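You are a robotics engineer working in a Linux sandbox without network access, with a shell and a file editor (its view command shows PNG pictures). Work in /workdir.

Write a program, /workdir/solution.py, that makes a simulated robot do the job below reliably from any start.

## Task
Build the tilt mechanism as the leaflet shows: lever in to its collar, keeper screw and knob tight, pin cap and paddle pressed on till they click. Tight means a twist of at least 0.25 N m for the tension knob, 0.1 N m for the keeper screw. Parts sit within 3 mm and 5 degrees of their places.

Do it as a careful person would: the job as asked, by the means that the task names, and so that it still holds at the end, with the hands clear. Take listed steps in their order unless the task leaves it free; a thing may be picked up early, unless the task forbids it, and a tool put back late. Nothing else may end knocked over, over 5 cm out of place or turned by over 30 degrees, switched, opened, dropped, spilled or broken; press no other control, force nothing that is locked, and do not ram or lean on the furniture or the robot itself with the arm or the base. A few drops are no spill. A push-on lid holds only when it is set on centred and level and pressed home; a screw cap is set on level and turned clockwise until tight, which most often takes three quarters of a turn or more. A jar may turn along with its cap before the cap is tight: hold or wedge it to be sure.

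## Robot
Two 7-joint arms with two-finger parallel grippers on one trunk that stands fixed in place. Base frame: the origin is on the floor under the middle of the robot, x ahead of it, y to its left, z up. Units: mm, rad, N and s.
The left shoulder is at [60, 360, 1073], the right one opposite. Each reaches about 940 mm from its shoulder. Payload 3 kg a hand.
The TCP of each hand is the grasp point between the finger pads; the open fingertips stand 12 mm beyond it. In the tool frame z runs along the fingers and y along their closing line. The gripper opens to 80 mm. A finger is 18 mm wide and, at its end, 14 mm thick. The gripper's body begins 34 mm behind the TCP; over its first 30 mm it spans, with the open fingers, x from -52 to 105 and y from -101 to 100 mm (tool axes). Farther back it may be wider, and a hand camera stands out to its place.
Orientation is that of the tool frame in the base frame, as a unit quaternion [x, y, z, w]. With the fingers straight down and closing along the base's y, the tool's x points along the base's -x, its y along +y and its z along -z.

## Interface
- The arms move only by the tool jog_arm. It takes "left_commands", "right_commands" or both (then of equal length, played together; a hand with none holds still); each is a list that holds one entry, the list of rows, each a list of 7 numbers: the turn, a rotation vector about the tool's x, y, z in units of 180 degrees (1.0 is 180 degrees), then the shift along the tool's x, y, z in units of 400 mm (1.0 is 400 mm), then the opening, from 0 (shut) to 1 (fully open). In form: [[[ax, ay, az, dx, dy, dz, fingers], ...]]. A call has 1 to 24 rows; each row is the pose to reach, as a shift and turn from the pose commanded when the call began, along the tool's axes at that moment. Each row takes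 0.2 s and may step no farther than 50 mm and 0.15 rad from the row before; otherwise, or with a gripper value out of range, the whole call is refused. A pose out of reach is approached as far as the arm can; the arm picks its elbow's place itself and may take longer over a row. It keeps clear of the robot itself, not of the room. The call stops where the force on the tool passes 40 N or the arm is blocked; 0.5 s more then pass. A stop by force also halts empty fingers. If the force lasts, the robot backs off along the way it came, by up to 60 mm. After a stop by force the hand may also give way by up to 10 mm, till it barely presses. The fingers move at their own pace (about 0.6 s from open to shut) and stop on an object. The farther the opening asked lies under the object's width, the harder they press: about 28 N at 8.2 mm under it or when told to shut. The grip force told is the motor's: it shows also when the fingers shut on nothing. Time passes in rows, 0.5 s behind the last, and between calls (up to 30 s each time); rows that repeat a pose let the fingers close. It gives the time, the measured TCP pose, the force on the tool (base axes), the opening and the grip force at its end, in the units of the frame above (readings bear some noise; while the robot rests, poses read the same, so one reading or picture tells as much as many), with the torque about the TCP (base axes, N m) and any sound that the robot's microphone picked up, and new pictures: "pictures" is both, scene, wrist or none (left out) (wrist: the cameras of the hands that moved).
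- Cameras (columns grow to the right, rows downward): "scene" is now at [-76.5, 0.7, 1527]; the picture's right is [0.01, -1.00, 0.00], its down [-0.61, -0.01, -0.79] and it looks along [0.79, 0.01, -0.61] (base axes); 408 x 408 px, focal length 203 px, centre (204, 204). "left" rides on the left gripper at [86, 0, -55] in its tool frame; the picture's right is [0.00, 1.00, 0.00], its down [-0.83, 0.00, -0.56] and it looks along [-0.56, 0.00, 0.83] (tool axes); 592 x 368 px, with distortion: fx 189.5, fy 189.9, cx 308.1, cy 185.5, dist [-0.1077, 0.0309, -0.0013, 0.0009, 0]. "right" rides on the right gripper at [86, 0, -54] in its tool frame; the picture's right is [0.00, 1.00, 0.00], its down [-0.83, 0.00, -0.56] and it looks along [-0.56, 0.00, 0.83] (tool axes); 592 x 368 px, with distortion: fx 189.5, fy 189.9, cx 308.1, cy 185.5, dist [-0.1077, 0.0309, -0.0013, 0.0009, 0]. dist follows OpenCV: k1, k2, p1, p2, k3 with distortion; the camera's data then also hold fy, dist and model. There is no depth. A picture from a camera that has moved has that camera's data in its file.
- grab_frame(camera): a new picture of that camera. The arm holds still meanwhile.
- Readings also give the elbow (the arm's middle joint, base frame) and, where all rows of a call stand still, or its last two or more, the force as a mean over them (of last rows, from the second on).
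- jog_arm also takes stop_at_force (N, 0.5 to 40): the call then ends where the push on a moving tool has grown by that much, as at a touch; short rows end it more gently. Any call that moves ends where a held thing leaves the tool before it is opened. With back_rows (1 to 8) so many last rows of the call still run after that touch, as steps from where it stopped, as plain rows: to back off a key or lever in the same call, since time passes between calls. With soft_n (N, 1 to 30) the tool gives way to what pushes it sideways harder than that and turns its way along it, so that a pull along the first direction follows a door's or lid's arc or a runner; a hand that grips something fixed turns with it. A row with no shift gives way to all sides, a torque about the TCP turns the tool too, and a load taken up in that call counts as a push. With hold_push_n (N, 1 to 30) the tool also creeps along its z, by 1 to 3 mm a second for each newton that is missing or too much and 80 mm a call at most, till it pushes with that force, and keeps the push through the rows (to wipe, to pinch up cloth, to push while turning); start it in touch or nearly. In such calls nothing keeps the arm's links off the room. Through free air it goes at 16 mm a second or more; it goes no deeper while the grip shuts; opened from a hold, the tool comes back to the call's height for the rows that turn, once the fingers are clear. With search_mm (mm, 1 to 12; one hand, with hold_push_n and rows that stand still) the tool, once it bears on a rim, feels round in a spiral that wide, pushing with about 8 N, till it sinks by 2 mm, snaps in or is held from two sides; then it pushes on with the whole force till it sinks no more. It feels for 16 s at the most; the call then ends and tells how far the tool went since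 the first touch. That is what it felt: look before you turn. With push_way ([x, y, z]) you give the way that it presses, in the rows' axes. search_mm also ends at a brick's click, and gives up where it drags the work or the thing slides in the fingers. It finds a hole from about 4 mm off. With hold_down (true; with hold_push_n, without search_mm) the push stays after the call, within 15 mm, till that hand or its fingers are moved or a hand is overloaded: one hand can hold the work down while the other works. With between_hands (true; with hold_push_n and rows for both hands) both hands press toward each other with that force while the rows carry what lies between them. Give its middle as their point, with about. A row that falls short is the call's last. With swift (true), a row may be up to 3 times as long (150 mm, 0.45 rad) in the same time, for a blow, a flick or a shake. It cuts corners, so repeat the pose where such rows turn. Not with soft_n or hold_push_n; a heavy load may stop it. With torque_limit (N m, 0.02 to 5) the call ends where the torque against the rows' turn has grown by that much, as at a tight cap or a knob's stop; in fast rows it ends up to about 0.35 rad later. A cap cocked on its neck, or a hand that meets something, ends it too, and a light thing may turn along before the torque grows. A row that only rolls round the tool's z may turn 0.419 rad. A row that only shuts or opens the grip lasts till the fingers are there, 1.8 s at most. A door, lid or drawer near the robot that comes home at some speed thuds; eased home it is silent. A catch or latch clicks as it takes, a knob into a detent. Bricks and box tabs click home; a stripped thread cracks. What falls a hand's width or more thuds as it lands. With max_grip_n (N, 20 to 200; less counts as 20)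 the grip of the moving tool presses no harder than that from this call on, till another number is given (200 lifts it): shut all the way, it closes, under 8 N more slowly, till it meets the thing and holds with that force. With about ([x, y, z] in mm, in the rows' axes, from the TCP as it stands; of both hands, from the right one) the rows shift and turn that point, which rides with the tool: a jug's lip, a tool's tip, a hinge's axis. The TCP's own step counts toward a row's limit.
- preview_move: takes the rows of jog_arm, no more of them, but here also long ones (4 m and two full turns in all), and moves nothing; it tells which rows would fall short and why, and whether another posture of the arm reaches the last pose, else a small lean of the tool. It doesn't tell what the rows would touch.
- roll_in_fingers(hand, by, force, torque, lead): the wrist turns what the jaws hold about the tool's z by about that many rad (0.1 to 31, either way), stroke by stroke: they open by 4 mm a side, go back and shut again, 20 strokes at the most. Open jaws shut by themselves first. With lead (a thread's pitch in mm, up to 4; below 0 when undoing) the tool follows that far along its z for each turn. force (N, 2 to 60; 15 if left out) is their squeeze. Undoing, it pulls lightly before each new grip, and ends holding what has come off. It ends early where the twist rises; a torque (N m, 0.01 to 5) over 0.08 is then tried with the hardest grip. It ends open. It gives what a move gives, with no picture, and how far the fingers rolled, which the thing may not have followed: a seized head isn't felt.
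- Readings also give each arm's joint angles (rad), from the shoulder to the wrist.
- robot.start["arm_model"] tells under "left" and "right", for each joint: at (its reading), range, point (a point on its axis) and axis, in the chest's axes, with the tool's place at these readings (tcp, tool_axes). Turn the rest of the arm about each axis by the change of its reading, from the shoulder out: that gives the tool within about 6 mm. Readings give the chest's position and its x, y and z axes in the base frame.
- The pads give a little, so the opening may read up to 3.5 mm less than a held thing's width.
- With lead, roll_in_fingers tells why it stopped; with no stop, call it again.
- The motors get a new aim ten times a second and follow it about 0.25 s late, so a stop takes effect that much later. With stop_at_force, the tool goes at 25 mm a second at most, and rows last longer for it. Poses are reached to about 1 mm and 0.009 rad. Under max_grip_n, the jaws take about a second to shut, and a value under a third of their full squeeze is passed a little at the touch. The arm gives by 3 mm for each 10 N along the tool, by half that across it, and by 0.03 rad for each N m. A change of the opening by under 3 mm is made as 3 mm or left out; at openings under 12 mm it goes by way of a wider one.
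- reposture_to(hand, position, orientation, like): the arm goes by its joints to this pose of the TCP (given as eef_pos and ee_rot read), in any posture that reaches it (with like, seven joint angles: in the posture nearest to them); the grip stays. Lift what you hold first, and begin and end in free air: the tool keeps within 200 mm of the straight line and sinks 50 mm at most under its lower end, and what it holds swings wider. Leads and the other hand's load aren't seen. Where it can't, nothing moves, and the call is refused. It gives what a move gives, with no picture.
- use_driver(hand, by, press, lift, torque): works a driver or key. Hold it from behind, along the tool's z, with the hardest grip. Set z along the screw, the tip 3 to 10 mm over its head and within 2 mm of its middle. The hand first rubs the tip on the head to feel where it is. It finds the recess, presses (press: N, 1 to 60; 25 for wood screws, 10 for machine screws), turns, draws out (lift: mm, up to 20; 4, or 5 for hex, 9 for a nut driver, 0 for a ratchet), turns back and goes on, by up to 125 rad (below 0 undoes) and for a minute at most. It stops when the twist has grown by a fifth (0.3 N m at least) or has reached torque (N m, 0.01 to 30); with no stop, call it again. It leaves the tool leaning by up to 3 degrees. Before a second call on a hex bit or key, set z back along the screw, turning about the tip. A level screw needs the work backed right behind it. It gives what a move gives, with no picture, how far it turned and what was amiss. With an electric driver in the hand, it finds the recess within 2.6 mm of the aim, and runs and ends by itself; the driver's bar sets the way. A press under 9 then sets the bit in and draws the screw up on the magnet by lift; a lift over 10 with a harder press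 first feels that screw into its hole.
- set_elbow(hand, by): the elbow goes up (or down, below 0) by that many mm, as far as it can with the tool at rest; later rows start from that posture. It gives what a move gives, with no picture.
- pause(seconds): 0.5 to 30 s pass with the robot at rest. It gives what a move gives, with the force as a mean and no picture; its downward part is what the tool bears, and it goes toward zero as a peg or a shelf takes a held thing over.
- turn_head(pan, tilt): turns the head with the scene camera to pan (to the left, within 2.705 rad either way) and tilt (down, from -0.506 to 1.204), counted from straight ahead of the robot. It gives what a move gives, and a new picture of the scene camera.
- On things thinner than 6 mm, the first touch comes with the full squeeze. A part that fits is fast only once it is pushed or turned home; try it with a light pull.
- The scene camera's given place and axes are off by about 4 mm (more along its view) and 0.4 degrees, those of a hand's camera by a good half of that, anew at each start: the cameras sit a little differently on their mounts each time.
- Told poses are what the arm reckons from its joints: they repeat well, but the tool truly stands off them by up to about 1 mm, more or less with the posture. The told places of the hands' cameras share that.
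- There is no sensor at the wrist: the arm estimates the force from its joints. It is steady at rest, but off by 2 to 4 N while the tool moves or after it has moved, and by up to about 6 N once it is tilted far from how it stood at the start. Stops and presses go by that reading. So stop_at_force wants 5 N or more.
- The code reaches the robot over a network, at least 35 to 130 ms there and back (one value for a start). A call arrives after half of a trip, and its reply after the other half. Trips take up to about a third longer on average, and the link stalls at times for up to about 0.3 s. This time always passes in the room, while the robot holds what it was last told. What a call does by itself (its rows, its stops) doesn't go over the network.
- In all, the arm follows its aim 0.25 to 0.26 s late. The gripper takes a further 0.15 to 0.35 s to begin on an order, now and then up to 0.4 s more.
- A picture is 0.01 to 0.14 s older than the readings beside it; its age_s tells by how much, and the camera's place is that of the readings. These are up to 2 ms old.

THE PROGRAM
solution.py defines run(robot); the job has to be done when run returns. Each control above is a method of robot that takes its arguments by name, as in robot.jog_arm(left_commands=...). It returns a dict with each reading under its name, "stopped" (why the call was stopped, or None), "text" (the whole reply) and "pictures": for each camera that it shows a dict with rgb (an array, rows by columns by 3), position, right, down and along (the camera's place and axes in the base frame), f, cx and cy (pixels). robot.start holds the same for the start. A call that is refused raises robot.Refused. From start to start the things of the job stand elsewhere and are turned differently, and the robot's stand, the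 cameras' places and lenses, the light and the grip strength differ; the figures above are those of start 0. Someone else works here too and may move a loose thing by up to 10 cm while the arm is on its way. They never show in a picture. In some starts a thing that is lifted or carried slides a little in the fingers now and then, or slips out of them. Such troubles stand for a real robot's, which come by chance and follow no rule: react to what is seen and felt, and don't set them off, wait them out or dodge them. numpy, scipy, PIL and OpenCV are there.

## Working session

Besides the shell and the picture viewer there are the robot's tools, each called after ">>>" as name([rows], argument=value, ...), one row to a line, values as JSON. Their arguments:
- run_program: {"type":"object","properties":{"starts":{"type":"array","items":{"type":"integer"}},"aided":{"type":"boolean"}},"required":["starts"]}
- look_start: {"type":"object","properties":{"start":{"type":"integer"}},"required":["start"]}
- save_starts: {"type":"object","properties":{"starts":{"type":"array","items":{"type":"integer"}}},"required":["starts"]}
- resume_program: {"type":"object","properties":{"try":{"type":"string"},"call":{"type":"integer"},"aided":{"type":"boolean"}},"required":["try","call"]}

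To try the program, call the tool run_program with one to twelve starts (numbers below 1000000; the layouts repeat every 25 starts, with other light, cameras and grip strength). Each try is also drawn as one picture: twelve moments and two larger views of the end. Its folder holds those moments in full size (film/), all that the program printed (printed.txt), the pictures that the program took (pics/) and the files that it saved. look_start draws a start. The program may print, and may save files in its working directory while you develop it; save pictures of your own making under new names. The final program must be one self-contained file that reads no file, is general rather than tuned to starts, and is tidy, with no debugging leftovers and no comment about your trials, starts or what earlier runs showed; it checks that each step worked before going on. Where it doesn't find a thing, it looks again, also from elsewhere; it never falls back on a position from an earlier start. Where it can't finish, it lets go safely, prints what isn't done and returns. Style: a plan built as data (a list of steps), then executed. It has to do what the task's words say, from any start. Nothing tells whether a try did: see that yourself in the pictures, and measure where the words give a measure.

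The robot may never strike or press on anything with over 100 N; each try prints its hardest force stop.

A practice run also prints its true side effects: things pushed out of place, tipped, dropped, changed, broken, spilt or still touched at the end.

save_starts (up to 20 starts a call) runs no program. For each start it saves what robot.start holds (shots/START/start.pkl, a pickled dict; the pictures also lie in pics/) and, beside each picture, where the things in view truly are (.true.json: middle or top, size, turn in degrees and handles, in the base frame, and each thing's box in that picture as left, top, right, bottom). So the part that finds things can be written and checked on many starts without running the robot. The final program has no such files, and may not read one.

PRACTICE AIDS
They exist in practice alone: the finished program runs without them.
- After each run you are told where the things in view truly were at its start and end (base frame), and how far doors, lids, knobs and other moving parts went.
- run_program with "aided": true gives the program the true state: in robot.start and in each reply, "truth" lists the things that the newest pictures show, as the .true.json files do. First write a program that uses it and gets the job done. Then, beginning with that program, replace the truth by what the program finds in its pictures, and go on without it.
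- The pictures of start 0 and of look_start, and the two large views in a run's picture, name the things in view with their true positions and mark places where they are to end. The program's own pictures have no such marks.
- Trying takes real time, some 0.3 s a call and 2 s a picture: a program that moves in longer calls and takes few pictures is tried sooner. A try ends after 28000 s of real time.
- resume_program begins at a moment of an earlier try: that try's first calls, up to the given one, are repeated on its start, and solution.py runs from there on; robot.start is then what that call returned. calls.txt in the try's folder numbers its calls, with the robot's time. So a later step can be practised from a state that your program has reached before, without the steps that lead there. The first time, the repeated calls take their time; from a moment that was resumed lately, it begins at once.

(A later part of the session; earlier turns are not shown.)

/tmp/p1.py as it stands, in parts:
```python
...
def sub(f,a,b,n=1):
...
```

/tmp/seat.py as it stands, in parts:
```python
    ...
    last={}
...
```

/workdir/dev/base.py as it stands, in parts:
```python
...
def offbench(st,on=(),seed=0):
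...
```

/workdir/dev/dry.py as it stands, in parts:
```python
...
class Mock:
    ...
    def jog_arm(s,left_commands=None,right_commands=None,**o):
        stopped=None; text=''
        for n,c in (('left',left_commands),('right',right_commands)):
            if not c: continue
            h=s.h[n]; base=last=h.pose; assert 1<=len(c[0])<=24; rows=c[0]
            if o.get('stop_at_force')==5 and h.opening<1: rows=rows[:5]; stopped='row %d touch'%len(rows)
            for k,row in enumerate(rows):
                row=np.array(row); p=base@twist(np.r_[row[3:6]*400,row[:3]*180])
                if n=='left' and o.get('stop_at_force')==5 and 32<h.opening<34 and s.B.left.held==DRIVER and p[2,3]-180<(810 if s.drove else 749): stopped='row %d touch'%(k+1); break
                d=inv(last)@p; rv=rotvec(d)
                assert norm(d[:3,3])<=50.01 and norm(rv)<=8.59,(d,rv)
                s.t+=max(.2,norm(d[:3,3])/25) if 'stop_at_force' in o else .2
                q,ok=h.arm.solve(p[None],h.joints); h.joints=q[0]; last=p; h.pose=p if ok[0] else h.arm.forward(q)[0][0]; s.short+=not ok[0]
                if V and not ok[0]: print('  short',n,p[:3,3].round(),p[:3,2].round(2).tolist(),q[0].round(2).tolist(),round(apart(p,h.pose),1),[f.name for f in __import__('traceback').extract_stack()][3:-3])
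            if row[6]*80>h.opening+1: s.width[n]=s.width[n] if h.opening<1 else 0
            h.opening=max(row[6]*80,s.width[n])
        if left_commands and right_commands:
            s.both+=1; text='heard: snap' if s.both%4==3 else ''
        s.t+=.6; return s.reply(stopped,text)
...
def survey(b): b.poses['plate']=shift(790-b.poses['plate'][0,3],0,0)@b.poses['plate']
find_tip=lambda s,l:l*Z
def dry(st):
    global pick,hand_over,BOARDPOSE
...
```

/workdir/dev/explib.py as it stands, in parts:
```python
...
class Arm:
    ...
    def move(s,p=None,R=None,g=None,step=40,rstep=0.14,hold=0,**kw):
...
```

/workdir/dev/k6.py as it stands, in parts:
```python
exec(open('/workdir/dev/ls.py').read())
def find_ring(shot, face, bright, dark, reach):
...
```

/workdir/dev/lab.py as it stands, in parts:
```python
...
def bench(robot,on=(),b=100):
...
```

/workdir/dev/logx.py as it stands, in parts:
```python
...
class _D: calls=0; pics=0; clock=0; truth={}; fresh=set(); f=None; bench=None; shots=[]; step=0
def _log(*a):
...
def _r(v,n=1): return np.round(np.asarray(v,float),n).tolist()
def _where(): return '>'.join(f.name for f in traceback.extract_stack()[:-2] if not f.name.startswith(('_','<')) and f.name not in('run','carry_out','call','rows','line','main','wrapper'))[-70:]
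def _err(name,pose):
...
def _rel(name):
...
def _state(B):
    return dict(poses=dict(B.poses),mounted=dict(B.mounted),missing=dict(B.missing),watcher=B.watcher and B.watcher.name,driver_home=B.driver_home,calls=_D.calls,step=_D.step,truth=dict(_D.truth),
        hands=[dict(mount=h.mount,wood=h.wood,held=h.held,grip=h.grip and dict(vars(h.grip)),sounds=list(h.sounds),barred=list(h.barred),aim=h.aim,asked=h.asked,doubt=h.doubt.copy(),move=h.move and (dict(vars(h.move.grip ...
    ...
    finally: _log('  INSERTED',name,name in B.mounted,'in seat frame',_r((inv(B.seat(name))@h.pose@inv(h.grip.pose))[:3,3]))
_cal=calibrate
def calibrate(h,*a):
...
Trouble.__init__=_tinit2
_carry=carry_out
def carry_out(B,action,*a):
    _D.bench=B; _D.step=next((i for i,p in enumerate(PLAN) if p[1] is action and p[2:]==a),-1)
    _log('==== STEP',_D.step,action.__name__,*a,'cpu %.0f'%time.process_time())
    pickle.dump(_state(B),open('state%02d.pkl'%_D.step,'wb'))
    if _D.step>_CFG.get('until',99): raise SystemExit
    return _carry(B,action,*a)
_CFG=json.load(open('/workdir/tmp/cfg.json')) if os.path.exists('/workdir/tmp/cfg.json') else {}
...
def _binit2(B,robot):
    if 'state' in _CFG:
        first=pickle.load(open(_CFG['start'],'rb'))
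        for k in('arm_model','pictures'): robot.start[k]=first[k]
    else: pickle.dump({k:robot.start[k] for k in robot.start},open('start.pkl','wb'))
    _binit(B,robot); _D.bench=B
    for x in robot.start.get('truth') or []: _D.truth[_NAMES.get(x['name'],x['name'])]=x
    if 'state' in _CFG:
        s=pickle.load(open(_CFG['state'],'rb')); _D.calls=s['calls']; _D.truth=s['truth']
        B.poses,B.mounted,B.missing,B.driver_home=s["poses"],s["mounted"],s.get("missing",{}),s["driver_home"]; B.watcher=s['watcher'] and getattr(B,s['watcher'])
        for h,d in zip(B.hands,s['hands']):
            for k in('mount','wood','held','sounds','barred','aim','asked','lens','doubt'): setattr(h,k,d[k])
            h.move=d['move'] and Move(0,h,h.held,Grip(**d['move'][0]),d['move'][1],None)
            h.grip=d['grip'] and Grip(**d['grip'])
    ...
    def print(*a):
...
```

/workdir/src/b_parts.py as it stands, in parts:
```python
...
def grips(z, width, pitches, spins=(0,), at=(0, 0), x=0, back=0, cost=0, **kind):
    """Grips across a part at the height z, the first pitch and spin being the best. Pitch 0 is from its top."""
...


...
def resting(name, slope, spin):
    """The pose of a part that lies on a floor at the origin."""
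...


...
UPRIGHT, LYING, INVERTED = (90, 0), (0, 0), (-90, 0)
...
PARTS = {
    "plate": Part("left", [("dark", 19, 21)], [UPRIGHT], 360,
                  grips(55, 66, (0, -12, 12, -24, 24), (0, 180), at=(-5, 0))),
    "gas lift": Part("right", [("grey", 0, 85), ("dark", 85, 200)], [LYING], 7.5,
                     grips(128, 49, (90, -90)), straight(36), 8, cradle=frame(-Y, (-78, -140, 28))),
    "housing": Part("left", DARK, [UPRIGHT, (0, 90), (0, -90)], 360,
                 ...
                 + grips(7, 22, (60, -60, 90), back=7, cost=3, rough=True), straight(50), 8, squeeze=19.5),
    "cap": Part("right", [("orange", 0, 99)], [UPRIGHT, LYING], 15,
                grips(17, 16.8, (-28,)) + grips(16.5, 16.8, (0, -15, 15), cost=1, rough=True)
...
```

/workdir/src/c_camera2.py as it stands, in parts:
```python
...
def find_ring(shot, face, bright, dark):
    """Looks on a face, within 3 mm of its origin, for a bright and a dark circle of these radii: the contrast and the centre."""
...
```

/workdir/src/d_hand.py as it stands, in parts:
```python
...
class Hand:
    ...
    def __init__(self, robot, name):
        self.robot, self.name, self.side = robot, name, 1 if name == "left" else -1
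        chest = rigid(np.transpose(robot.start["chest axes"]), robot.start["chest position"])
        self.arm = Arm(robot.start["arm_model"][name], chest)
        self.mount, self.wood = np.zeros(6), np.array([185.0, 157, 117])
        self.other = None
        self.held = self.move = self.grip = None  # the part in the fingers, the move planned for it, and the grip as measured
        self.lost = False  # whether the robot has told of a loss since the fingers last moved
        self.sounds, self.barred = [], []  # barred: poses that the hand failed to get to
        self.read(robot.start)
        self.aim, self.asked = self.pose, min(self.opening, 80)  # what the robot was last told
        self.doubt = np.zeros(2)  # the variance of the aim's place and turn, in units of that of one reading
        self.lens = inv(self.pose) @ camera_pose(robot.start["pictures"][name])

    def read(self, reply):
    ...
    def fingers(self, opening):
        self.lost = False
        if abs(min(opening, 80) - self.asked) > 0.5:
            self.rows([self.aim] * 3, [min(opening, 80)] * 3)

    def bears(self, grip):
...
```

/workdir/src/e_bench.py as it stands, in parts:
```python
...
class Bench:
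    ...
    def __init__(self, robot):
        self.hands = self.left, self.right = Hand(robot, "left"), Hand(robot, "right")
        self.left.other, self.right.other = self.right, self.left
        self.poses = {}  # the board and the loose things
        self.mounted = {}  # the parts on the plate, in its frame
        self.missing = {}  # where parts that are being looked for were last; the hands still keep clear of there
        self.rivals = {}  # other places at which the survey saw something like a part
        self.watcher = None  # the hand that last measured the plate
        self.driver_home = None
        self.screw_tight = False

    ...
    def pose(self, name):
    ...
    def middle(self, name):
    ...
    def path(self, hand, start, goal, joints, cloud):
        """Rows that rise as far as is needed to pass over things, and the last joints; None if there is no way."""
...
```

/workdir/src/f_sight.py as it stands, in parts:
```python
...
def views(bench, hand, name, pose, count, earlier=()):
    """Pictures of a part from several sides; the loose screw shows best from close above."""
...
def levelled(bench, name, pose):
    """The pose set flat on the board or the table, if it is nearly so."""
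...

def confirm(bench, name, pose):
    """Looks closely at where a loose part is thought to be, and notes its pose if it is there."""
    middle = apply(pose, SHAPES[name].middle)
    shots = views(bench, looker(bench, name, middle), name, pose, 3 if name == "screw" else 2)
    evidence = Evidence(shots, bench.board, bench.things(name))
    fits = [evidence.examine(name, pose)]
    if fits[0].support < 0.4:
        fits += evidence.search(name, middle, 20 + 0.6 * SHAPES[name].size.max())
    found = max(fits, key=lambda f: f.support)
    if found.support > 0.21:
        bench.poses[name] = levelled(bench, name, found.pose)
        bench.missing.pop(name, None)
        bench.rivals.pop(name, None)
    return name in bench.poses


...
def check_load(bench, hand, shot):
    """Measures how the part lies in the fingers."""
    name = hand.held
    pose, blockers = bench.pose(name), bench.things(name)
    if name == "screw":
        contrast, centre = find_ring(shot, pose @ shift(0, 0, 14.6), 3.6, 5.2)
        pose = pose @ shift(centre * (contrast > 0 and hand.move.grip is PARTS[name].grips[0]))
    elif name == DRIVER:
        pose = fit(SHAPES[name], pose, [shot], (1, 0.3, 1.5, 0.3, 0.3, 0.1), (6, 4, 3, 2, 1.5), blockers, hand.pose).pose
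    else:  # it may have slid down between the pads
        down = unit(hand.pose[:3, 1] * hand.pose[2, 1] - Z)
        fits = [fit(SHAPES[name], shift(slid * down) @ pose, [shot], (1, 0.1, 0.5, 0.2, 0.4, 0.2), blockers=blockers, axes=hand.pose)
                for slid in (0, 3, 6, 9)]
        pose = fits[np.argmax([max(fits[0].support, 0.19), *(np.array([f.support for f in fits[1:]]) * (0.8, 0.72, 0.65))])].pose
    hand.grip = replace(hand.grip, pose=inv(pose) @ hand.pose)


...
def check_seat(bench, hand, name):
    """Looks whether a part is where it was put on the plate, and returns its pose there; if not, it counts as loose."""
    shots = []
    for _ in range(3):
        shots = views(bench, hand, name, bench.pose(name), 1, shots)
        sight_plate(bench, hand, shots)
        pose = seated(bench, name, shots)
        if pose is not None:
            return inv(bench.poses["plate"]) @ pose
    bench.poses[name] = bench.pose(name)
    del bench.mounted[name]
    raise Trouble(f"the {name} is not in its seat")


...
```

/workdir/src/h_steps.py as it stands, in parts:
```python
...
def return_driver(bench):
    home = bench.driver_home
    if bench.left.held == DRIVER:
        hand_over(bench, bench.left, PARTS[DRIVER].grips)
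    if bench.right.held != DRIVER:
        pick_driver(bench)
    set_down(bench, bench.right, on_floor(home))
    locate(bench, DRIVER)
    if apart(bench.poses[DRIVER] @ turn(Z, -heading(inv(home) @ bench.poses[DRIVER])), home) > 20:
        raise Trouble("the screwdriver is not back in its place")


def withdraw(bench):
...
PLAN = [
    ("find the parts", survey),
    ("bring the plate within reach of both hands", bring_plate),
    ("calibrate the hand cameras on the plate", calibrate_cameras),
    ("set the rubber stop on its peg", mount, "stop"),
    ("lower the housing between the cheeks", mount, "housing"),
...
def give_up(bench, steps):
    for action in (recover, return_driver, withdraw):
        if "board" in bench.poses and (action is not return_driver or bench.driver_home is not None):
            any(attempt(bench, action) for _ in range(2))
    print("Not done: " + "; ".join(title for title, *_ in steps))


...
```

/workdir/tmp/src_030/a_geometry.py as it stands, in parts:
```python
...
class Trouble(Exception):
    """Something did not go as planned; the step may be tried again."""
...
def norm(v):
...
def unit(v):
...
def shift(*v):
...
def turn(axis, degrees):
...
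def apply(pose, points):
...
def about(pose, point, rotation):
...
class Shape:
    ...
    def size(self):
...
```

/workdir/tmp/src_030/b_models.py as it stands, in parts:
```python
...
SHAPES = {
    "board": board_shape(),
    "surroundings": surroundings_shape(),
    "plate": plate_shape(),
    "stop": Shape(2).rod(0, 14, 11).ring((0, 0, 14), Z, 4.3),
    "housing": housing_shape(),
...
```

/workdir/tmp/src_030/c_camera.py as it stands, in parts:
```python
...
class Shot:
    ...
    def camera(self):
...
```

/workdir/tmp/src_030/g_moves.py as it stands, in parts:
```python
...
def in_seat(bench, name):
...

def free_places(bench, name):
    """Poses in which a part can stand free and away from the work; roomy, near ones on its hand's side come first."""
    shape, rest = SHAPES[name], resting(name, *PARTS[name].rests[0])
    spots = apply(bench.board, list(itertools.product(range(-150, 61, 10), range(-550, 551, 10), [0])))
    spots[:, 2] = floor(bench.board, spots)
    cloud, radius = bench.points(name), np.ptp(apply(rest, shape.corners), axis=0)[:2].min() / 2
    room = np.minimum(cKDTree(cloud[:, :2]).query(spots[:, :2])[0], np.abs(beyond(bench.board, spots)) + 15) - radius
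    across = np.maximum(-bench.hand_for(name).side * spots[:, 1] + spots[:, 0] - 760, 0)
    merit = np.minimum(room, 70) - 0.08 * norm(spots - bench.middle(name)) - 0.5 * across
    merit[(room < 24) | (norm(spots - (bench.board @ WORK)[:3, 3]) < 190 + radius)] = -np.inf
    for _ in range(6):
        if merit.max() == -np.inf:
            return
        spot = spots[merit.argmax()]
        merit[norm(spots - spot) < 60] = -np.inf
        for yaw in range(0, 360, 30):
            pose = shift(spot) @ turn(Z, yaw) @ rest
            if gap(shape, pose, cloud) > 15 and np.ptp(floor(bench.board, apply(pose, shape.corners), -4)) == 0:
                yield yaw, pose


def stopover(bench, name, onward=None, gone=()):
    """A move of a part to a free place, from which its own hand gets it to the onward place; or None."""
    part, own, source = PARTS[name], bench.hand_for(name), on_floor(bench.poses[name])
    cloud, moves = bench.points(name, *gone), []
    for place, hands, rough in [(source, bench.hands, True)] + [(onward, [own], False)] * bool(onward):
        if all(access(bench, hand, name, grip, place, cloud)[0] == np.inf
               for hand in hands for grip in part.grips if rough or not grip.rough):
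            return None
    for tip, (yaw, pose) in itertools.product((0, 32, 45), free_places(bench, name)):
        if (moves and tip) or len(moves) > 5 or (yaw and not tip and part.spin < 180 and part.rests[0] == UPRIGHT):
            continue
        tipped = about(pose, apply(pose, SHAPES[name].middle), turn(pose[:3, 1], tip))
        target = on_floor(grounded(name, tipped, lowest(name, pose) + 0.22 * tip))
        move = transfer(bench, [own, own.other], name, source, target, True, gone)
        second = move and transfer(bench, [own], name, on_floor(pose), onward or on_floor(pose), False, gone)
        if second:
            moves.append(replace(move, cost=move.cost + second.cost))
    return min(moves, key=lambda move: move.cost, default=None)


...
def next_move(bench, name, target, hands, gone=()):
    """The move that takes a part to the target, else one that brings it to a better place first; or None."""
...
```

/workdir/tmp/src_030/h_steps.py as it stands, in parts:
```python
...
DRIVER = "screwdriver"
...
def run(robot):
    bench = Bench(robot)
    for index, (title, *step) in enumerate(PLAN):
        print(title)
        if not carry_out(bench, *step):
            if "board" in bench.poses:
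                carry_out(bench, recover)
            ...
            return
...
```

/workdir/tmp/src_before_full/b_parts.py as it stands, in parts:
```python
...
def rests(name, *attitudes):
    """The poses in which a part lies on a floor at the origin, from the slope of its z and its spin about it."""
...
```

```bash
cd /workdir && cat src/b_models.py dev/base.py dev/ls.py dev/col1.py /tmp/p1.py; sed -n 1,60p src/a_geometry.py
```

```text
def plate_shape():
    """x runs toward the stud, y to the side of the pin's head, z up from the foot."""
    s = Shape(4).box((-125, 125), (-88, 88), (0, 18)).box((-112.5, 112.5), (-58.4, 45.1), (18, 20.8), edges=False)
    half = [(83.7, 45.1), (83.7, 80.3), (112.5, 80.3), (112.5, -80.3), (83.7, -80.3), (83.7, -58.4)]
    s.loop([(x, y, 20.5) for x, y in half + [(-x, y) for x, y in half[::-1]]])
    for side in (1, -1):
        s.prism([(-98.2, 20.5), (39.7, 20.5), (39.7, 32), (21.7, 65), (-62.5, 65), (-98.2, 28)],
                *sorted((30.2 * side, 33 * side)), axes=(0, 2, 1))
        for y in (30.2 * side, 33 * side):
            s.ring((PIVOT[0], y, PIVOT[1]), Y, 4.6).ring((LEVER_HOLE[0], y, LEVER_HOLE[1]), Y, 4.3)
        s.ring((98.4, 67.2 * side, 23), Z, 6.6).ring((-98.4, 67.2 * side, 23), Z, 6.6)
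    s.rod(20.5, 31.3, 3.1, at=(PEG, 0)).rod(20.5, 82, 3.8, at=(STUD, 0))
    for y in ((-57.6, -54.2), (-36.8, -33.3)):
        s.box((-87.3, -63.4), y, (55.7, 58))
    return s.box((-87.3, -63.4), (-57.6, -33.3), (20.5, 55.7)).ring((*SCREW_HOLE, 55.7), Z, 2.7)


def housing_shape():
    s = Shape(3).box((-75, 8.4), (-28.8, 28.8), (0, 50.7)).box((8.4, 74.8), (-24.4, 24.4), (0, 3.6))
    s.rod(50.7, 77.2, 19.5, at=(SOCKET, 0)).ring((SOCKET, 0, 77.2), Z, 15.2).ring((51.2, 0, 5.5), Z, 10.3)
    for y in (-28.8, 28.8):
        s.ring((-9.4, y, 22.3), Y, 4.3).ring((-61.5, y, 31), Y, 4.3)
    return s


def keeper_shape():
    s = Shape(2).box((-26.2, -0.9), (-7.6, 7.6), (18, 40.3)).box((-0.9, 25.9), (-7.6, 7.6), (18, 20.5))
    s.box((-26.2, -18.5), (-7.6, 7.6), (0, 18)).box((-9.2, -0.9), (-7.6, 7.6), (0, 18))
    return s.ring((15.9, 0, 20.5), Z, 3)


def paddle_shape():
    outline = [(-9, 24), (9, 24), (21.3, 41), (21.3, 70.5), (15, 77), (-15, 77), (-21.3, 70.5), (-21.3, 41)]
    return Shape(3).prism(outline, -7.7, 7.7, axes=(1, 2, 0)).rod(0, 24, 7.5)


def gripper_shape(opening):
    """In the tool's frame; all but the fingers is drawn a little too large."""
    s = Shape().prism([(-21, -32), (21, -32), (34, -72), (34, -122), (-34, -122), (-34, -72)], -106, 106, (0, 2, 1), False)
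    for side in (1, -1):
        y = lambda d: side * (opening / 2 + d)
        s.box((-9.2, 9.2), sorted((y(0), y(14))), (-5, 12.4), False)
        s.prism([(y(8), -5), (y(14), -5), (y(26), -24), (y(26), -34), (y(10), -34)], -10.5, 10.5, (1, 2, 0), False)
    s.box((-55, -25), (-27, 27), (-86, -34), False).box((20, 78), (-83, -20), (-150, -103), False)
    s.prism([(73, -56), (93, -42), (117, -66), (100, -86), (30, -104), (30, -83)], -22, 22, (0, 2, 1), False)
    return s.rod(-290, -100, 50, edges=False)


def board_shape():
    """The parts board with its cradles and its label; z is 0 on its top."""
    s = Shape(10).loop([(-175, -450, 0), (175, -450, 0), (175, 450, 0), (-175, 450, 0)])
    for x, half, places, top in ((-134, 10, (295, 340), 15), (-139, 10, (-110, -265), 15),
                                 (-78, 21, (-155,), 30), (-78, 31, (-243, -310), 30)):
        for y in places:
            s.box((x - half, x + half), (y - 6, y + 6), (0, top), False)
    s.box((-155, -125), (-395, -365), (0, 16), False).rod(0, 7, 10, at=(-5, 325), edges=False)
    return s.box((-174, -154), (314, 444), (-2, -1), False)


def surroundings_shape():
    """The room that the leaflet and the cloth take up behind the board."""
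    s = Shape().prism([(190, -9), (400, -9), (400, 300), (365, 300)], -230, 230, (0, 2, 1), False)
    return s.box((60, 300), (480, 700), (-9, 80), False)


def pad_marks(opening):
    """The edges between the dark pads and the fingers, as the hand's own camera sees them."""
    s = Shape(1.5)
    for side in (1, -1):
        inner, outer = side * (opening / 2 + 2), side * (opening / 2 + 9)
        s.line((9.6, inner, 8), (9.6, outer, 8)).line((9.6, outer, 7), (9.6, outer, -4.8))
        s.line((8.6, outer, -5.85), (-8.6, outer, -5.85)).line((-9.6, outer - side, -5.85), (-9.6, inner + side, -5.85))
    return s


# Places on the plate and in the housing.
PEG, STUD, SOCKET = -20.3, 65.4, -35.5
PIVOT, LEVER_HOLE, SCREW_HOLE = (5.8, 43), (-46.2, 52), (-75.3, -45.5)

# Round parts have their z along their axis and their origin at the end that goes in first.
SHAPES = {
    "board": board_shape(),
    "surroundings": surroundings_shape(),
    "plate": plate_shape(),
    "stop": Shape(2).rod(0, 14, 11).ring((0, 0, 14), Z, 4.3),
    "housing": housing_shape(),
    "pin": Shape(2).turned((0, 2.3), (4, 3.9), (78, 3.9), (78, 7.9), (91.5, 7.9)),
    "cap": Shape(1.5).turned((0, 8.4), (15.2, 8.4), (16.7, 7)),
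    "spring": Shape(2.5).rod(0, 39.2, 17).ring((0, 0, 39.2), Z, 13.1),
    "sleeve": Shape(3).rod(0, 37, 23).ring((0, 0, 37), Z, 18.5),
    "washer": Shape(2).rod(0, 4.8, 17.1).ring((0, 0, 4.8), Z, 5.3),
    "knob": Shape(3).turned((0, 16), (4, 16), (4, 24.3), (9, 26.7), (37, 26.7), (42, 24.3)),
    "lever": Shape(3).turned((0, 2.4), (5, 3.8), (74, 3.8), (74, 8.7), (77.3, 8.7), (77.3, 3.8), (220, 3.8)),
    "keeper": keeper_shape(),
    "screw": Shape(1).turned((0, 2.35), (11.7, 2.35), (11.7, 4.8), (14.5, 4.8), (15.6, 3.7)),
    "paddle": paddle_shape(),
    "gas lift": Shape(4).turned((0, 12), (25, 13.9), (85, 13.9), (85, 24.4), (200, 24.4)),
    "screwdriver": Shape(3).turned((0, 1.2), (4, 2.3), (103.5, 2.3), (103.5, 10.3), (107.5, 12.7), (126.5, 12.5), (152, 16),
                                   (195.5, 16.8), (204, 10)).ring((0, 0, 126.5), Z, 12.6).ring((0, 0, 191.5), Z, 16.8),
}

SEATS = {
    "stop": shift(PEG, 0, 21),
    "housing": shift(14.8, 0, 21),
    "pin": frame(Y, (PIVOT[0], -45, PIVOT[1])),
    "cap": frame(-Y, (PIVOT[0], -33.3, PIVOT[1])),
    "spring": shift(STUD, 0, 25),
    "sleeve": shift(STUD, 0, 25),
    "washer": shift(STUD, 0, 65),
    "knob": shift(STUD, 0, 70),
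    "lever": frame(-Y, (LEVER_HOLE[0], 41, LEVER_HOLE[1])),
    "keeper": shift(SCREW_HOLE[0] + 15.9, SCREW_HOLE[1], 37.7) @ turn(Z, 180),
    "screw": shift(*SCREW_HOLE, 46.5),
    "paddle": frame(-Y, (LEVER_HOLE[0], -157.3, LEVER_HOLE[1])),
    "gas lift": shift(14.8 + SOCKET, 0, 72),
}

BOARD, TABLE = 749.0, 740.0
WORK = shift(-70, 55, 0) @ turn(Z, -10)  # the place on the board where both hands reach all round the plate
"""offline helpers: exec(open('dev/base.py').read())"""
import glob,json,pickle,os,re,time,sys
exec(''.join(open(f).read() for f in sorted(glob.glob('/workdir/src/*.py'))))
np.set_printoptions(precision=1,suppress=True,linewidth=170)
NAMES={'mechanism plate':'plate','rubber stop':'stop','rocker housing':'housing','pivot pin':'pin','tension spring':'spring','spring sleeve':'sleeve','spring washer':'washer','height lever':'lever','lever keeper':'keeper','short gas lift':'gas lift','pin cap':'cap','tension knob':'knob','height paddle':'paddle','cross screwdriver':'screwdriver','keeper screw':'screw'}
def offtruth(st):
    t={}
    for f in glob.glob(f'/workdir/shots/{st}/pics/*.true.json'):
        for x in json.load(open(f))['things']: t[NAMES.get(x['name'],x['name'])]=x
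    for f in glob.glob(f'/workdir/runs/026_start{st}/survey.pkl'):
        for d in pickle.load(open(f,'rb')):
            for x in d['truth'] or []: t[NAMES.get(x['name'],x['name'])]=x
    return t
def world(st,seed=0):
    t=offtruth(st); rng=np.random.default_rng(st+100*seed)
    board=shift(t['pin']['centre'][0]+134,t['pin']['centre'][1]-321,749)
    W={'board':board,'surroundings':board}
    for n,x in t.items():
        if n not in PARTS: continue
        c=np.array(x['centre'],float); fl=shift(c[0],c[1],float(floor(board,c)))
        if PARTS[n].cradle is not None: W[n]=board@PARTS[n].cradle
        elif n in('plate','housing'): W[n]=fl@turn(Z,x['yaw']+90)
        elif n=='keeper': W[n]=fl@turn(Z,x['yaw']-90)
        elif n=='paddle': W[n]=fl@turn(Z,x['yaw']-180)@resting(n,*LYING)
        elif n=='screw': W[n]=fl@turn(Z,rng.uniform(0,360))@resting(n,*(INVERTED if x['tilt']>150 else (14,0)))
        elif x['tilt']>5:
            out=unit([beyond(board,c+a)-beyond(board,c) for a in np.eye(3)])
            W[n]=shift(c)@turn(np.cross(Z,out),x['tilt'])@shift(-SHAPES[n].middle)
        else: W[n]=fl
    W['screwdriver']=board@shift(76,-250,0)@turn(Z,90)@resting('screwdriver',2.3,0)
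    W.setdefault('screw',board@shift(38,-440,0)@turn(Z,rng.uniform(0,360))@resting("screw",14,0))
    W.setdefault('washer',board@PARTS['washer'].cradle)
    return W
def sethand(h,p):
    h.pose=h.aim=p; h.joints=h.arm.strain([p])[1][0]
def offbench(st,on=(),seed=0):
    class Rb: start=pickle.load(open(f'/workdir/shots/{st}/start.pkl','rb'))
    B=Bench(Rb); B.poses=world(st,seed)
    if on: B.poses['plate']=B.board@WORK
    for n in on:
        if n!='plate': del B.poses[n]; B.mounted[n]=SEATS[n]
    for h in B.hands: sethand(h,parked(h))
    return B
def why(B,h,tool,op,*but):
    c,q=h.arm.strain([tool]); sh=h.shape(op)
    print('strain',c,q.round(2).tolist(),'wrist',h.arm.links(q)[0][-1],'floor %.1f'%B.headroom(sh,tool),
          {n:round(g,1) for n in [*B.poses,*B.mounted] if n not in but and (g:=gap(sh,tool,apply(B.pose(n),SHAPES[n].cloud)))<15})
"""exec(open('dev/ls.py').read()): L(run,call) -> Shot with .truth .state ; bench_at(run,call)"""
exec(open('/workdir/dev/base.py').read())
from PIL import Image
class FH:
    shapes={}; shape=Hand.shape
def L(run,call):
    d=pickle.load(open(f'/workdir/runs/{run}/shots/{call:04d}.pkl','rb'))
    hs=d['state']['hands'][d['hand']=='right']; h=FH(); h.name=d['hand']
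    for k,v in hs.items(): setattr(h,k,v)
    pic=dict(d['pic']); pic['rgb']=cv2.imdecode(pic['rgb'],1)
    s=Shot(pic,h); s.truth,s.fresh,s.state,s.no=d['truth'],d['fresh'],d['state'],call
    return s
def calls(run): return [int(f[-8:-4]) for f in sorted(glob.glob(f'/workdir/runs/{run}/shots/*.pkl'))]
def bench_at(run,call=None,step=None):
    class Rb: start=pickle.load(open(f'/workdir/runs/{run}/start.pkl','rb'))
    B=Bench(Rb); s=L(run,call).state if call else pickle.load(open(f'/workdir/runs/{run}/state{step:02d}.pkl','rb'))
    B.poses,B.mounted,B.missing,B.driver_home=s["poses"],s["mounted"],s.get("missing",{}),s["driver_home"]
    for h,d in zip(B.hands,s['hands']):
        for k in('mount','wood','held','barred','aim','asked','lens','pose','joints','opening'): setattr(h,k,d[k])
        h.grip=d['grip'] and Grip(**d['grip'])
    return B
def TC(s,n): return np.array(s.truth[n]['centre'],float)
exec(open('/workdir/dev/offshot.py').read().split('def overlay')[1].join(['def overlay','']))
_bench_at=bench_at
def bench_at(*a,**k):
    B=_bench_at(*a,**k)
    for n,p in B.poses.items(): B.poses[n]=rigid(p[:3,:3],p[:3,3])
    for n,p in B.mounted.items(): B.mounted[n]=rigid(p[:3,:3],p[:3,3])
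    return B


def screw_views(B):
    h=B.right; t=np.array(_D.truth['screw']['centre'],float) if 'screw' in _D.truth else B.middle('screw')
    B.park(B.left)
    for k,az in enumerate((-100,-65,-30,0,30,65,100,-100,-45,0,45,100)):
        tools=[];costs=[]
        for daz,tilt,far in itertools.product((0,12,-12),(0,-11,12),(1,1.2,1.4)):
            tool=turn(Z,az+daz)@turn(Y,tilt)@DOWN; cam=tool@h.lens
            d=cam[:3,2] if k<7 else unit(turn(Z,az+daz)[:3,:3]@(0.18,0,-1))
            eye=t-d*(132 if k<7 else 108)*far
            tools.append(shift(eye-cam[:3,3])@tool); costs.append(abs(daz)/12+abs(tilt)/12+5*(far-1))
        best,_=B.rate(h,[[x] for x in tools],80,B.cloud(h),costs,12)
        if best is None: continue
        try: B.travel(h,tools[best],80); h.look()
        except Trouble: pass
def tip2(B):
    h=B.left
    h.line(h.aim@turn(Z,-25*np.sign(h.joints[6]))); h.look()
    h.line(shift(0,0,-25)@h.aim); h.look()
PLAN[3:]=[('screw views',screw_views),('take',take_driver),('tip2',tip2),('return',return_driver),('withdraw',withdraw)]
import re
def sub(f,a,b,n=1):
    p='/workdir/src/'+f; s=open(p).read()
    assert s.count(a)>=1,(f,a)
    assert n==0 or s.count(a)==n,(f,a,s.count(a))
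    open(p,'w').write(s.replace(a,b))
"""Builds the chair tilt mechanism of the leaflet with two arms and their hand cameras.

Every part has a small solid model. The models are found in the pictures by their edges, they tell the
planner where a hand has room, and they give each part's seat on the plate. The job itself is the list
PLAN at the end of this file. Lengths are in mm, angles in degrees unless named otherwise; poses are 4 x 4.
"""
import copy
import itertools
import re
from dataclasses import dataclass, field, replace
from functools import cached_property

import cv2
import numpy as np
from scipy.spatial import cKDTree
from scipy.spatial.transform import Rotation


class Trouble(Exception):
    """Something did not go as planned; the step may be tried again."""


# ---------------------------------------------------------------- poses

X, Y, Z = np.eye(3)


def norm(v):
    return np.linalg.norm(v, axis=-1)


def unit(v):
    v = np.asarray(v, float)
    return v / np.maximum(norm(v), 1e-9)[..., None]


def shift(*v):
    pose = np.eye(4)
    pose[:3, 3] = np.ravel(v)
    return pose


def turn(axis, degrees):
    pose = np.eye(4)
    pose[:3, :3] = cv2.Rodrigues(unit(axis) * np.radians(degrees))[0]
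    return pose


def twist(v):
    """The pose that shifts by v[:3] and turns by the rotation vector v[3:]."""
    return shift(v[:3]) @ turn(v[3:], norm(v[3:]))


def rigid(rotation, origin):
    """A pose from a rotation matrix that may have been rounded."""
    pose = shift(origin)
    pose[:3, :3] = Rotation.from_matrix(rotation).as_matrix()
    return pose
```

```bash
cd /workdir && cat > /tmp/e2.py <<'EOF'
exec(open('/tmp/p1.py').read())
sub('d_hand.py','''        self.lost = False
        if abs(min(opening, 80) - self.asked) > 0.5:
''','''        if abs(min(opening, 80) - self.asked) > 0.5:
            self.lost = False
''')
sub('f_sight.py','contrast > 0 and hand.move.grip is PARTS[name].grips[0]','contrast > 0 and not hand.grip.rough')
sub('h_steps.py','''    home = bench.driver_home
    if bench.left.held == DRIVER:''','''    home = bench.driver_home
    if home is None:
        return
    if bench.left.held == DRIVER:''')
sub('h_steps.py','''        raise Trouble("the screwdriver is not back in its place")
''','''        raise Trouble("the screwdriver is not back in its place")
    bench.driver_home = None
''')
sub('h_steps.py','''        if "board" in bench.poses and (action is not return_driver or bench.driver_home is not None):''','''        if "board" in bench.poses:''')
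sub('e_bench.py','''        self.driver_home = None
''','''        self.driver_home = None  # where the screwdriver lay, while it is in use
''')
p='/workdir/dev/logx.py'; s=open(p).read()
s=s.replace("('run','carry_out','call'","('run','attempt','call'")
s=s.replace("driver_home=B.driver_home,calls","driver_home=B.driver_home,screw_tight=B.screw_tight,calls")
s=s.replace('''_carry=carry_out
def carry_out(B,action,*a):
    _D.bench=B; _D.step=next((i for i,p in enumerate(PLAN) if p[1] is action and p[2:]==a),-1)
    _log('==== STEP',_D.step,action.__name__,*a,'cpu %.0f'%time.process_time())
    pickle.dump(_state(B),open('state%02d.pkl'%_D.step,'wb'))
    if _D.step>_CFG.get('until',99): raise SystemExit
''','''_carry=attempt
def attempt(B,action,*a):
    _D.bench=B; k=next((i for i,p in enumerate(PLAN) if p[1] is action and p[2:]==a),-1)
    _log('==== STEP',k,action.__name__,*(a if k>=0 else ()),'cpu %.0f'%time.process_time())
    if k>=0:
        _D.step=k
        if not os.path.exists('state%02d.pkl'%k): pickle.dump(_state(B),open('state%02d.pkl'%k,'wb'))
    if _D.step>_CFG.get('until',99): raise SystemExit
''')
s=s.replace('''s["driver_home"]; B.watcher''','''s["driver_home"]; B.screw_tight=s.get("screw_tight",False); B.watcher''')
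s=s.replace('''_cal=calibrate''','''_seated=seated
def seated(B,name,shots):
    p=_seated(B,name,shots); _log('  SEATED',name,p is not None,[s.no for s in shots],_rel(name)); return p
_ftip=find_tip
def find_tip(shot,length):
    t=_ftip(shot,length); _log('  TIP',None if t is None else _r(t),'op %.1f'%shot.opening); return t
_load=check_load
def check_load(B,h,shot):
    before=B.pose(h.held); _load(B,h,shot); _log('  LOAD',h.held,'moved',_r((B.pose(h.held)-before)[:3,3]),_err(h.held,B.pose(h.held)))
_cal=calibrate''')
open(p,'w').write(s)
p='/workdir/dev/dry.py'; s=open(p).read()
s=s.replace("p[2,3]-180<(810 if s.drove else 749)","p[2,3]-180<(810 if s.drove and norm(p[:2,3]-s.B.pose('screw')[:2,3])<20 else 749)")
s=s.replace("find_tip=lambda s,l:l*Z","find_tip=lambda s,l:l*Z\nfind_ring=lambda *a:(.3,np.zeros(3))")
open(p,'w').write(s)
EOF
python3 /tmp/e2.py && sh dev/build.sh dev/logx.py && export OMP_NUM_THREADS=1 && (python3 dev/dry.py -v 0 2>&1 | tail -25); python3 /tmp/seat.py 2>&1 | grep -i -E "cap" | head -30
```

```text
bring the plate within reach of both hands    sim   30 cpu  1.1 ['plate:l g0 c-0.0']
calibrate the hand cameras on the plate       sim   34 cpu  2.5 []
set the rubber stop on its peg                sim   39 cpu  1.9 ['stop:l g0 c1.2']
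lower the housing between the cheeks          sim   40 cpu  1.6 ['housing:l g11 c2.7']
push the pivot pin through                    sim   50 cpu  1.6 ['pin:l g1 c3.2']
press the pin cap on                          sim   91 cpu  2.7 ['cap:r g0 c2.5']
set the spring over the stud                  sim   45 cpu  1.9 ['spring:l g0 c0.3']
set the sleeve over the spring                sim   73 cpu  3.5 ['sleeve:l g0 c-0.2', 'sleeve:l g0 c0.3']
lay the washer on the spring                  sim   39 cpu  1.8 ['washer:l g0 c1.7']
screw the tension knob on tight               sim  202 cpu  1.4 ['knob:l g0 c-0.1']
push the lever in to its collar               sim   49 cpu  1.7 ['lever:r g0 c0.7']
set the keeper over the lever                 sim   45 cpu  1.5 ['keeper:r g0 c2.3']
set the keeper screw in its hole              sim  117 cpu  4.1 ['screw:r g16 c3.3', 'screw:r g0 c1.0']
tighten the keeper screw                      sim  220 cpu  1.7 ['screwdriver:r g0 c0.7']
put the screwdriver back                      sim   42 cpu  1.0 []
press the paddle on                           sim   84 cpu  2.1 ['paddle:r g2 c1.5']
stand the gas lift in the socket              sim   44 cpu  3.0 ['gas lift:r g0 c0.5']
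take the hands away                           sim    6 cpu  0.1 []
0 sim 1250 calls 524 pics 109 cpu 35 short 0 
cap 0:.81/67 i0.6 d-0,-1,-1 | 1:.74/67 i-0.8 d-0,-1,-1 | 2:.71/67 i1.4 d-1,-1,-1 | 3:.66/67 i1.3 d-0,-1,-1 | 4:.34/60 i2.2 d2,0,-14 | 4:.16/150 i2.2 d9,-4,-14 | 4:.55/67 i2.2 d9,-1,-14 | 4:.40/67 i2.2 d8,0,-14 | 5:.78/50 i1.7 d0,1,-1 | 6:.66/67 i2.1 d-0,-1,-1 | 7:.81/67 i1.7 d-0,-2,-1 | 8:.82/67 i1.2 d0,0,-1 | 9:.50/50 i1.4 d-0,-0,-1 | 10:.76/67 i1.5 d-0,-1,-1 | 11:.84/67 i0.0 d-0,-1,-1
```

```bash
cd /workdir && grep -n "left the tool" runs/0[23]*/log.txt | cut -c1-260; for s in 1 4 7 10; do echo == $s; grep -E "TROUBLE" runs/030_start$s/log.txt | cut -c1-150 | head -12; done
```

```text
runs/028_start3/log.txt:322: 224  434.4 l jog_ {left: 9} p [791.4, 156.4, 864.2] z [-0.0, 0.0, -1.0] F [-0.3, 3.0, -0.8] op 0.0 q [0.1, 0.9, 0.2, 1.2, -0.2, 1.0, -0.1] STOP:stopped in row 8 (left hand): the held thing left the tool; the commanded pose is now t
runs/028_start3/log.txt:323: 224  434.4 TROUBLE the left hand did not get through: stopped in row 8 (left hand): the held thing left the tool; the commanded pose is now the measured one mount>bring>approach>travel>follow
runs/028_start3/log.txt:324: 224  434.4 PRINT   trouble: the left hand did not get through: stopped in row 8 (left hand): the held thing left the tool; the commanded pose is now the measured one
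runs/030_start1/log.txt:456: 312  609.8 l jog_ {left: 23} p [704.2, 353.0, 884.8] z [-0.0, -0.0, -1.0] F [-0.9, 0.6, 0.4] op 0.0 q [0.1, 0.5, -0.1, 1.8, 0.1, 0.8, 0.1] STOP:stopped in row 17 (left hand): the held thing left the tool; the commanded pose is now 
runs/030_start1/log.txt:457: 312  609.8 TROUBLE the left hand did not get through: stopped in row 17 (left hand): the held thing left the tool; the commanded pose is now the measured one screw_on_knob>bring>approach>travel>follow
runs/030_start1/log.txt:458: 312  609.8 PRINT   trouble: the left hand did not get through: stopped in row 17 (left hand): the held thing left the tool; the commanded pose is now the measured one
runs/030_start1/log.txt:736: 516 1313.6 l jog_ {left: 24, saf: 5} p [719.5, 347.7, 935.3] z [-0.02, -0.03, -1.0] F [-0.5, -0.6, 0.9] op 0.0 q [-0.0, 0.5, 0.1, 1.7, 0.0, 0.9, 0.0] STOP:stopped in row 8 (left hand): the held thing left the tool; the commanded po
runs/030_start10/log.txt:193: 129  267.8 l jog_ {left: 22} p [609.8, 530.9, 819.5] z [0.0, 0.0, -1.0] F [0.7, -1.1, -0.1] op 19.6 q [-0.5, 0.5, 0.2, 2.1, -0.2, 0.5, -0.3] STOP:stopped in row 3 (left hand): the held thing left the tool; the commanded pose is no
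runs/030_start10/log.txt:194: 129  267.8 TROUBLE the left hand did not get through: stopped in row 3 (left hand): the held thing left the tool; the commanded pose is now the measured one mount>bring>approach>travel>follow
runs/030_start10/log.txt:195: 129  267.8 PRINT   trouble: the left hand did not get through: stopped in row 3 (left hand): the held thing left the tool; the commanded pose is now the measured one
runs/030_start10/log.txt:220: 148  302.7 l jog_ {left: 3} p [611.0, 530.4, 755.7] z [-0.0, 0.0, -1.0] F [0.9, -2.0, -1.1] op 25.8 q [-0.5, 0.6, 0.2, 2.1, -0.2, 0.4, -0.3] STOP:stopped in row 3 (left hand): the held thing left the tool; the commanded pose is no
runs/030_start10/log.txt:489: 341  669.2 l jog_ {left: 5} p [670.6, 444.3, 810.0] z [0.0, 0.0, -1.0] F [1.2, -1.2, -0.1] op 34.7 q [-0.2, 0.6, 0.1, 2.0, -0.1, 0.6, -0.1] STOP:stopped in row 5 (left hand): the held thing left the tool; the commanded pose is now
runs/030_start10/log.txt:513: 358  698.7 l jog_ {left: 24} p [671.7, 437.8, 875.9] z [-0.0, 0.0, -1.0] F [0.7, 0.0, -2.0] op 0.0 q [-0.2, 0.5, 0.1, 2.0, -0.1, 0.7, -0.1] STOP:stopped in row 5 (left hand): the held thing left the tool; the commanded pose is now
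runs/030_start10/log.txt:514: 358  698.7 TROUBLE the left hand did not get through: stopped in row 5 (left hand): the held thing left the tool; the commanded pose is now the measured one mount>bring>approach>travel>follow
runs/030_start10/log.txt:515: 358  698.7 PRINT   trouble: the left hand did not get through: stopped in row 5 (left hand): the held thing left the tool; the commanded pose is now the measured one
runs/030_start10/log.txt:790: 553 1218.9 r jog_ {right: 18} p [592.7, -407.5, 839.9] z [-0.0, 0.01, -1.0] F [-0.6, -1.3, -3.1] op 0.0 q [-0.4, 0.4, 0.3, 2.3, -0.2, 0.5, -2.0] STOP:stopped in row 13 (right hand): the held thing left the tool; the commanded pose
runs/030_start10/log.txt:791: 553 1218.9 TROUBLE the right hand did not get through: stopped in row 13 (right hand): the held thing left the tool; the commanded pose is now the measured one mount>bring>fetch>set_down>approach>travel>follow
runs/030_start10/log.txt:792: 553 1218.9 PRINT   trouble: the right hand did not get through: stopped in row 13 (right hand): the held thing left the tool; the commanded pose is now the measured one
runs/030_start10/log.txt:822: 578 1275.3 r jog_ {right: 20} p [599.5, -451.1, 818.6] z [0.0, 0.01, -1.0] F [-0.1, -0.5, -3.9] op 0.0 q [-0.2, 0.4, 0.0, 2.2, 0.0, 0.5, -1.1] STOP:stopped in row 10 (right hand): the held thing left the tool; the commanded pose i
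runs/030_start10/log.txt:823: 578 1275.3 TROUBLE the right hand did not get through: stopped in row 10 (right hand): the held thing left the tool; the commanded pose is now the measured one mount>bring>fetch>set_down>approach>travel>follow
runs/030_start10/log.txt:824: 578 1275.3 PRINT   trouble: the right hand did not get through: stopped in row 10 (right hand): the held thing left the tool; the commanded pose is now the measured one
runs/030_start4/log.txt:286: 195  400.3 r jog_ {right: 24} p [811.5, -282.6, 901.4] z [-0.12, 0.48, -0.87] F [0.0, 1.8, 0.7] op 0.0 q [-0.5, 1.2, 1.0, 1.0, -0.5, 1.3, -1.5] STOP:stopped in row 8 (right hand): the held thing left the tool; the commanded pose is
runs/030_start4/log.txt:287: 195  400.3 TROUBLE the right hand did not get through: stopped in row 8 (right hand): the held thing left the tool; the commanded pose is now the measured one press_on>bring>approach>travel>follow
runs/030_start4/log.txt:288: 195  400.3 PRINT   trouble: the right hand did not get through: stopped in row 8 (right hand): the held thing left the tool; the commanded pose is now the measured one
runs/030_start7/log.txt:111:  71  139.4 l jog_ {left: 16} p [822.9, 286.0, 842.5] z [0.25, -0.04, -0.97] F [0.8, 1.2, -0.7] op 19.5 q [0.1, 0.8, 0.0, 1.5, 0.0, 0.6, -0.0] STOP:stopped in row 8 (left hand): the held thing left the tool; the commanded pose is no
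runs/030_start7/log.txt:112:  71  139.4 TROUBLE the left hand did not get through: stopped in row 8 (left hand): the held thing left the tool; the commanded pose is now the measured one mount>bring>fetch>set_down>approach>travel>follow
runs/030_start7/log.txt:113:  71  139.4 PRINT   trouble: the left hand did not get through: stopped in row 8 (left hand): the held thing left the tool; the commanded pose is now the measured one
== 1
 312  609.8 TROUBLE the left hand did not get through: stopped in row 17 (left hand): the held thing left the tool; the commanded pose is now the meas
 437  982.2 TROUBLE the screw does not go in mount>insert>insert
 513 1305.9 TROUBLE the keeper screw is not down and tight (the bit has found no recess) drive_screw
 518 1315.2 TROUBLE the tip of the screwdriver is not to be seen drive_screw>take_driver>sight_tip
 529 1331.2 TROUBLE there is no way to take the screwdriver drive_screw>take_driver>pick_driver>fetch
 537 1340.5 TROUBLE there is no way to take the screwdriver drive_screw>take_driver>pick_driver>fetch
 545 1350.0 TROUBLE there is no way to take the screwdriver drive_screw>take_driver>pick_driver>fetch
== 4
 195  400.3 TROUBLE the right hand did not get through: stopped in row 8 (right hand): the held thing left the tool; the commanded pose is now the mea
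 256  518.9 TROUBLE the cap has not clicked press_on
 284  577.6 TROUBLE the cap has not clicked press_on
 311  634.7 TROUBLE the cap has not clicked press_on
 335  685.4 TROUBLE the cap has not clicked press_on
== 7
  71  139.4 TROUBLE the left hand did not get through: stopped in row 8 (left hand): the held thing left the tool; the commanded pose is now the measu
== 10
 129  267.8 TROUBLE the left hand did not get through: stopped in row 3 (left hand): the held thing left the tool; the commanded pose is now the measu
 150  306.8 TROUBLE the left hand did not get hold of the stop mount>bring>fetch>pick>pick
 341  669.2 TROUBLE the sleeve did not stay in the left hand mount>bring>fetch>pick>pick
 358  698.7 TROUBLE the left hand did not get through: stopped in row 5 (left hand): the held thing left the tool; the commanded pose is now the measu
 498 1103.6 TROUBLE the keeper does not go in mount>insert>insert
 553 1218.9 TROUBLE the right hand did not get through: stopped in row 13 (right hand): the held thing left the tool; the commanded pose is now the me
 578 1275.3 TROUBLE the right hand did not get through: stopped in row 10 (right hand): the held thing left the tool; the commanded pose is now the me
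 579 1280.2 TROUBLE the right hand did not get through: out of reach mount>bring>sight_plate>views>view>travel>follow
 650 1427.4 TROUBLE the screw does not go in mount>insert>insert
 735 1658.1 TROUBLE the keeper screw is not down and tight (the bit has found no recess) drive_screw
```

```bash
cd /workdir && cat > /tmp/e3.py <<'EOF'
exec(open('/tmp/p1.py').read())
sub('f_sight.py','''    for _ in range(3):
        shots = views(bench, hand, name, bench.pose(name), 1, shots)
        sight_plate''','''    for count in (1 + (name == "cap"), 1, 1):  # from one side, a cap that has fallen right down looks seated
        shots = views(bench, hand, name, bench.pose(name), count, shots)
        sight_plate''')
sub('f_sight.py','''def confirm(bench, name, pose):''','''def open_end(bench, shots, pose):
    """The loose cap's pose, turned over if its hole shows at the other end."""
    ends = [pose, pose @ shift(0, 0, SHAPES["cap"].size[2]) @ turn(X, 180)]
    facing = lambda shot, i: unit(ends[i][:3, 3] - shot.camera[:3, 3]) @ ends[i][:3, 2]
    while True:
        shot, i = max(itertools.product(shots, (0, 1)), key=lambda pair: facing(*pair))
        if facing(shot, i) > 0.45 or len(shots) > 4:
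            return ends[i if find_ring(shot, ends[i], 6, 2)[0] > 0.3 else 1 - i]
        shots = views(bench, shot.hand, "cap", pose, 1, shots)


def confirm(bench, name, pose):''')
sub('f_sight.py','''        bench.poses[name] = levelled(bench, name, found.pose)
        bench.missing.pop''','''        bench.poses[name] = levelled(bench, name, open_end(bench, shots, found.pose) if name == "cap" else found.pose)
        bench.missing.pop''')
sub('b_parts.py','''[("orange", 0, 99)], [UPRIGHT, LYING], 15''','''[("orange", 0, 99)], [UPRIGHT, LYING, INVERTED], 15''')
sub('g_moves.py','''def free_places(bench, name):
    """Poses in which a part can stand free and away from the work; roomy, near ones on its hand's side come first."""
    shape, rest = SHAPES[name], resting(name, *PARTS[name].rests[0])''','''def free_places(bench, name, way=0):
    """Poses in which a part can rest free and away from the work; roomy, near ones on its hand's side come first."""
    shape, rest = SHAPES[name], resting(name, *PARTS[name].rests[way])''')
sub('g_moves.py','''    for tip, (yaw, pose) in itertools.product((0, 32, 45), free_places(bench, name)):
        if (moves and tip) or len(moves) > 5 or (yaw and not tip and part.spin < 180 and part.rests[0] == UPRIGHT):
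            continue
        tipped = about(pose, apply(pose, SHAPES[name].middle), turn(pose[:3, 1], tip))
''','''    way = int(part.rests[0] == UPRIGHT and source.pose[2, 2] < -0.7)  # from its head it is first laid on its side
    for tip, (yaw, pose) in itertools.product((0, 32, 45), free_places(bench, name, way)):
        if (moves and tip) or len(moves) > 5 or (yaw and not tip and part.spin < 180 and part.rests[way] == UPRIGHT):
            continue
        tipped = about(pose, apply(pose, SHAPES[name].middle), turn(pose[:3, 1], tip))
''')
EOF
python3 /tmp/e3.py && cat > /tmp/t_cap.py <<'EOF'
exec(open('/workdir/dev/ls.py').read())
run='030_start4'
import subprocess
print(subprocess.run("grep -n -E 'CONFIRM cap|LOOK.*confirm' runs/030_start4/log.txt | sed -n 1,40p | cut -c1-130 | tail -12",shell=True,capture_output=True,text=True).stdout)
for st in (0,4,7):
    B=offbench(st,('plate','stop','housing','pin'))
    c=B.middle('cap'); B.poses['cap']=shift(c[0],c[1],749)@resting('cap',*INVERTED)
    t=time.time(); m=next_move(B,'cap',in_seat(B,'cap'),[B.right])
    print(st,c, m and (PARTS['cap'].grips.index(m.grip),m.hand.name,m.cost,m.target.pose[:3,2],m.target.pose[:3,3]),time.time()-t)
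EOF
OMP_NUM_THREADS=1 python3 /tmp/t_cap.py
```

```text
204: 137  275.7 l LOOK mount>bring>fetch>set_aside>fetch>locate>confirm>confirm>views>view
227: 154  307.2 l LOOK mount>bring>fetch>locate>confirm>confirm>views>view
229: 156  310.5 l LOOK mount>bring>fetch>locate>confirm>confirm>views>view
271: 184  376.8 r LOOK press_on>bring>fetch>locate>confirm>confirm>views>view
273: 186  380.0 r LOOK press_on>bring>fetch>locate>confirm>confirm>views>view
275: 186  380.0   CONFIRM cap True err[-0.2, -0.1, 0.4] tilt 0 z [-0.0, -0.0, 1.0]
295: 201  413.8 r LOOK press_on>bring>fetch>locate>confirm>confirm>views>view
297: 203  417.1 r LOOK press_on>bring>fetch>locate>confirm>confirm>views>view
300: 203  417.1   CONFIRM cap False  z 
308: 210  429.1 r LOOK press_on>bring>fetch>locate>confirm>confirm>views>view
310: 212  432.4 r LOOK press_on>bring>fetch>locate>confirm>confirm>views>view
313: 212  432.4   CONFIRM cap True err[0.5, -0.2, 0.4] tilt 180 z [-0.0, 0.0, 1.0]

0 [ 793.  -341.   757.4] (8, 'right', np.float64(13.031995079320813), array([ 0.7,  0.4, -0.5]), array([ 783.9, -523.5,  762.2])) 1.4103868007659912
4 [ 815.  -296.   757.4] (8, 'right', np.float64(13.676654026838047), array([ 0.4,  0.7, -0.5]), array([ 817.5, -436.1,  762.2])) 1.3215458393096924
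7 [ 766.  -178.   757.4] (9, 'right', np.float64(14.379366185583669), array([ 0.8,  0. , -0.5]), array([ 762.9, -520. ,  762.2])) 1.5495796203613281
```

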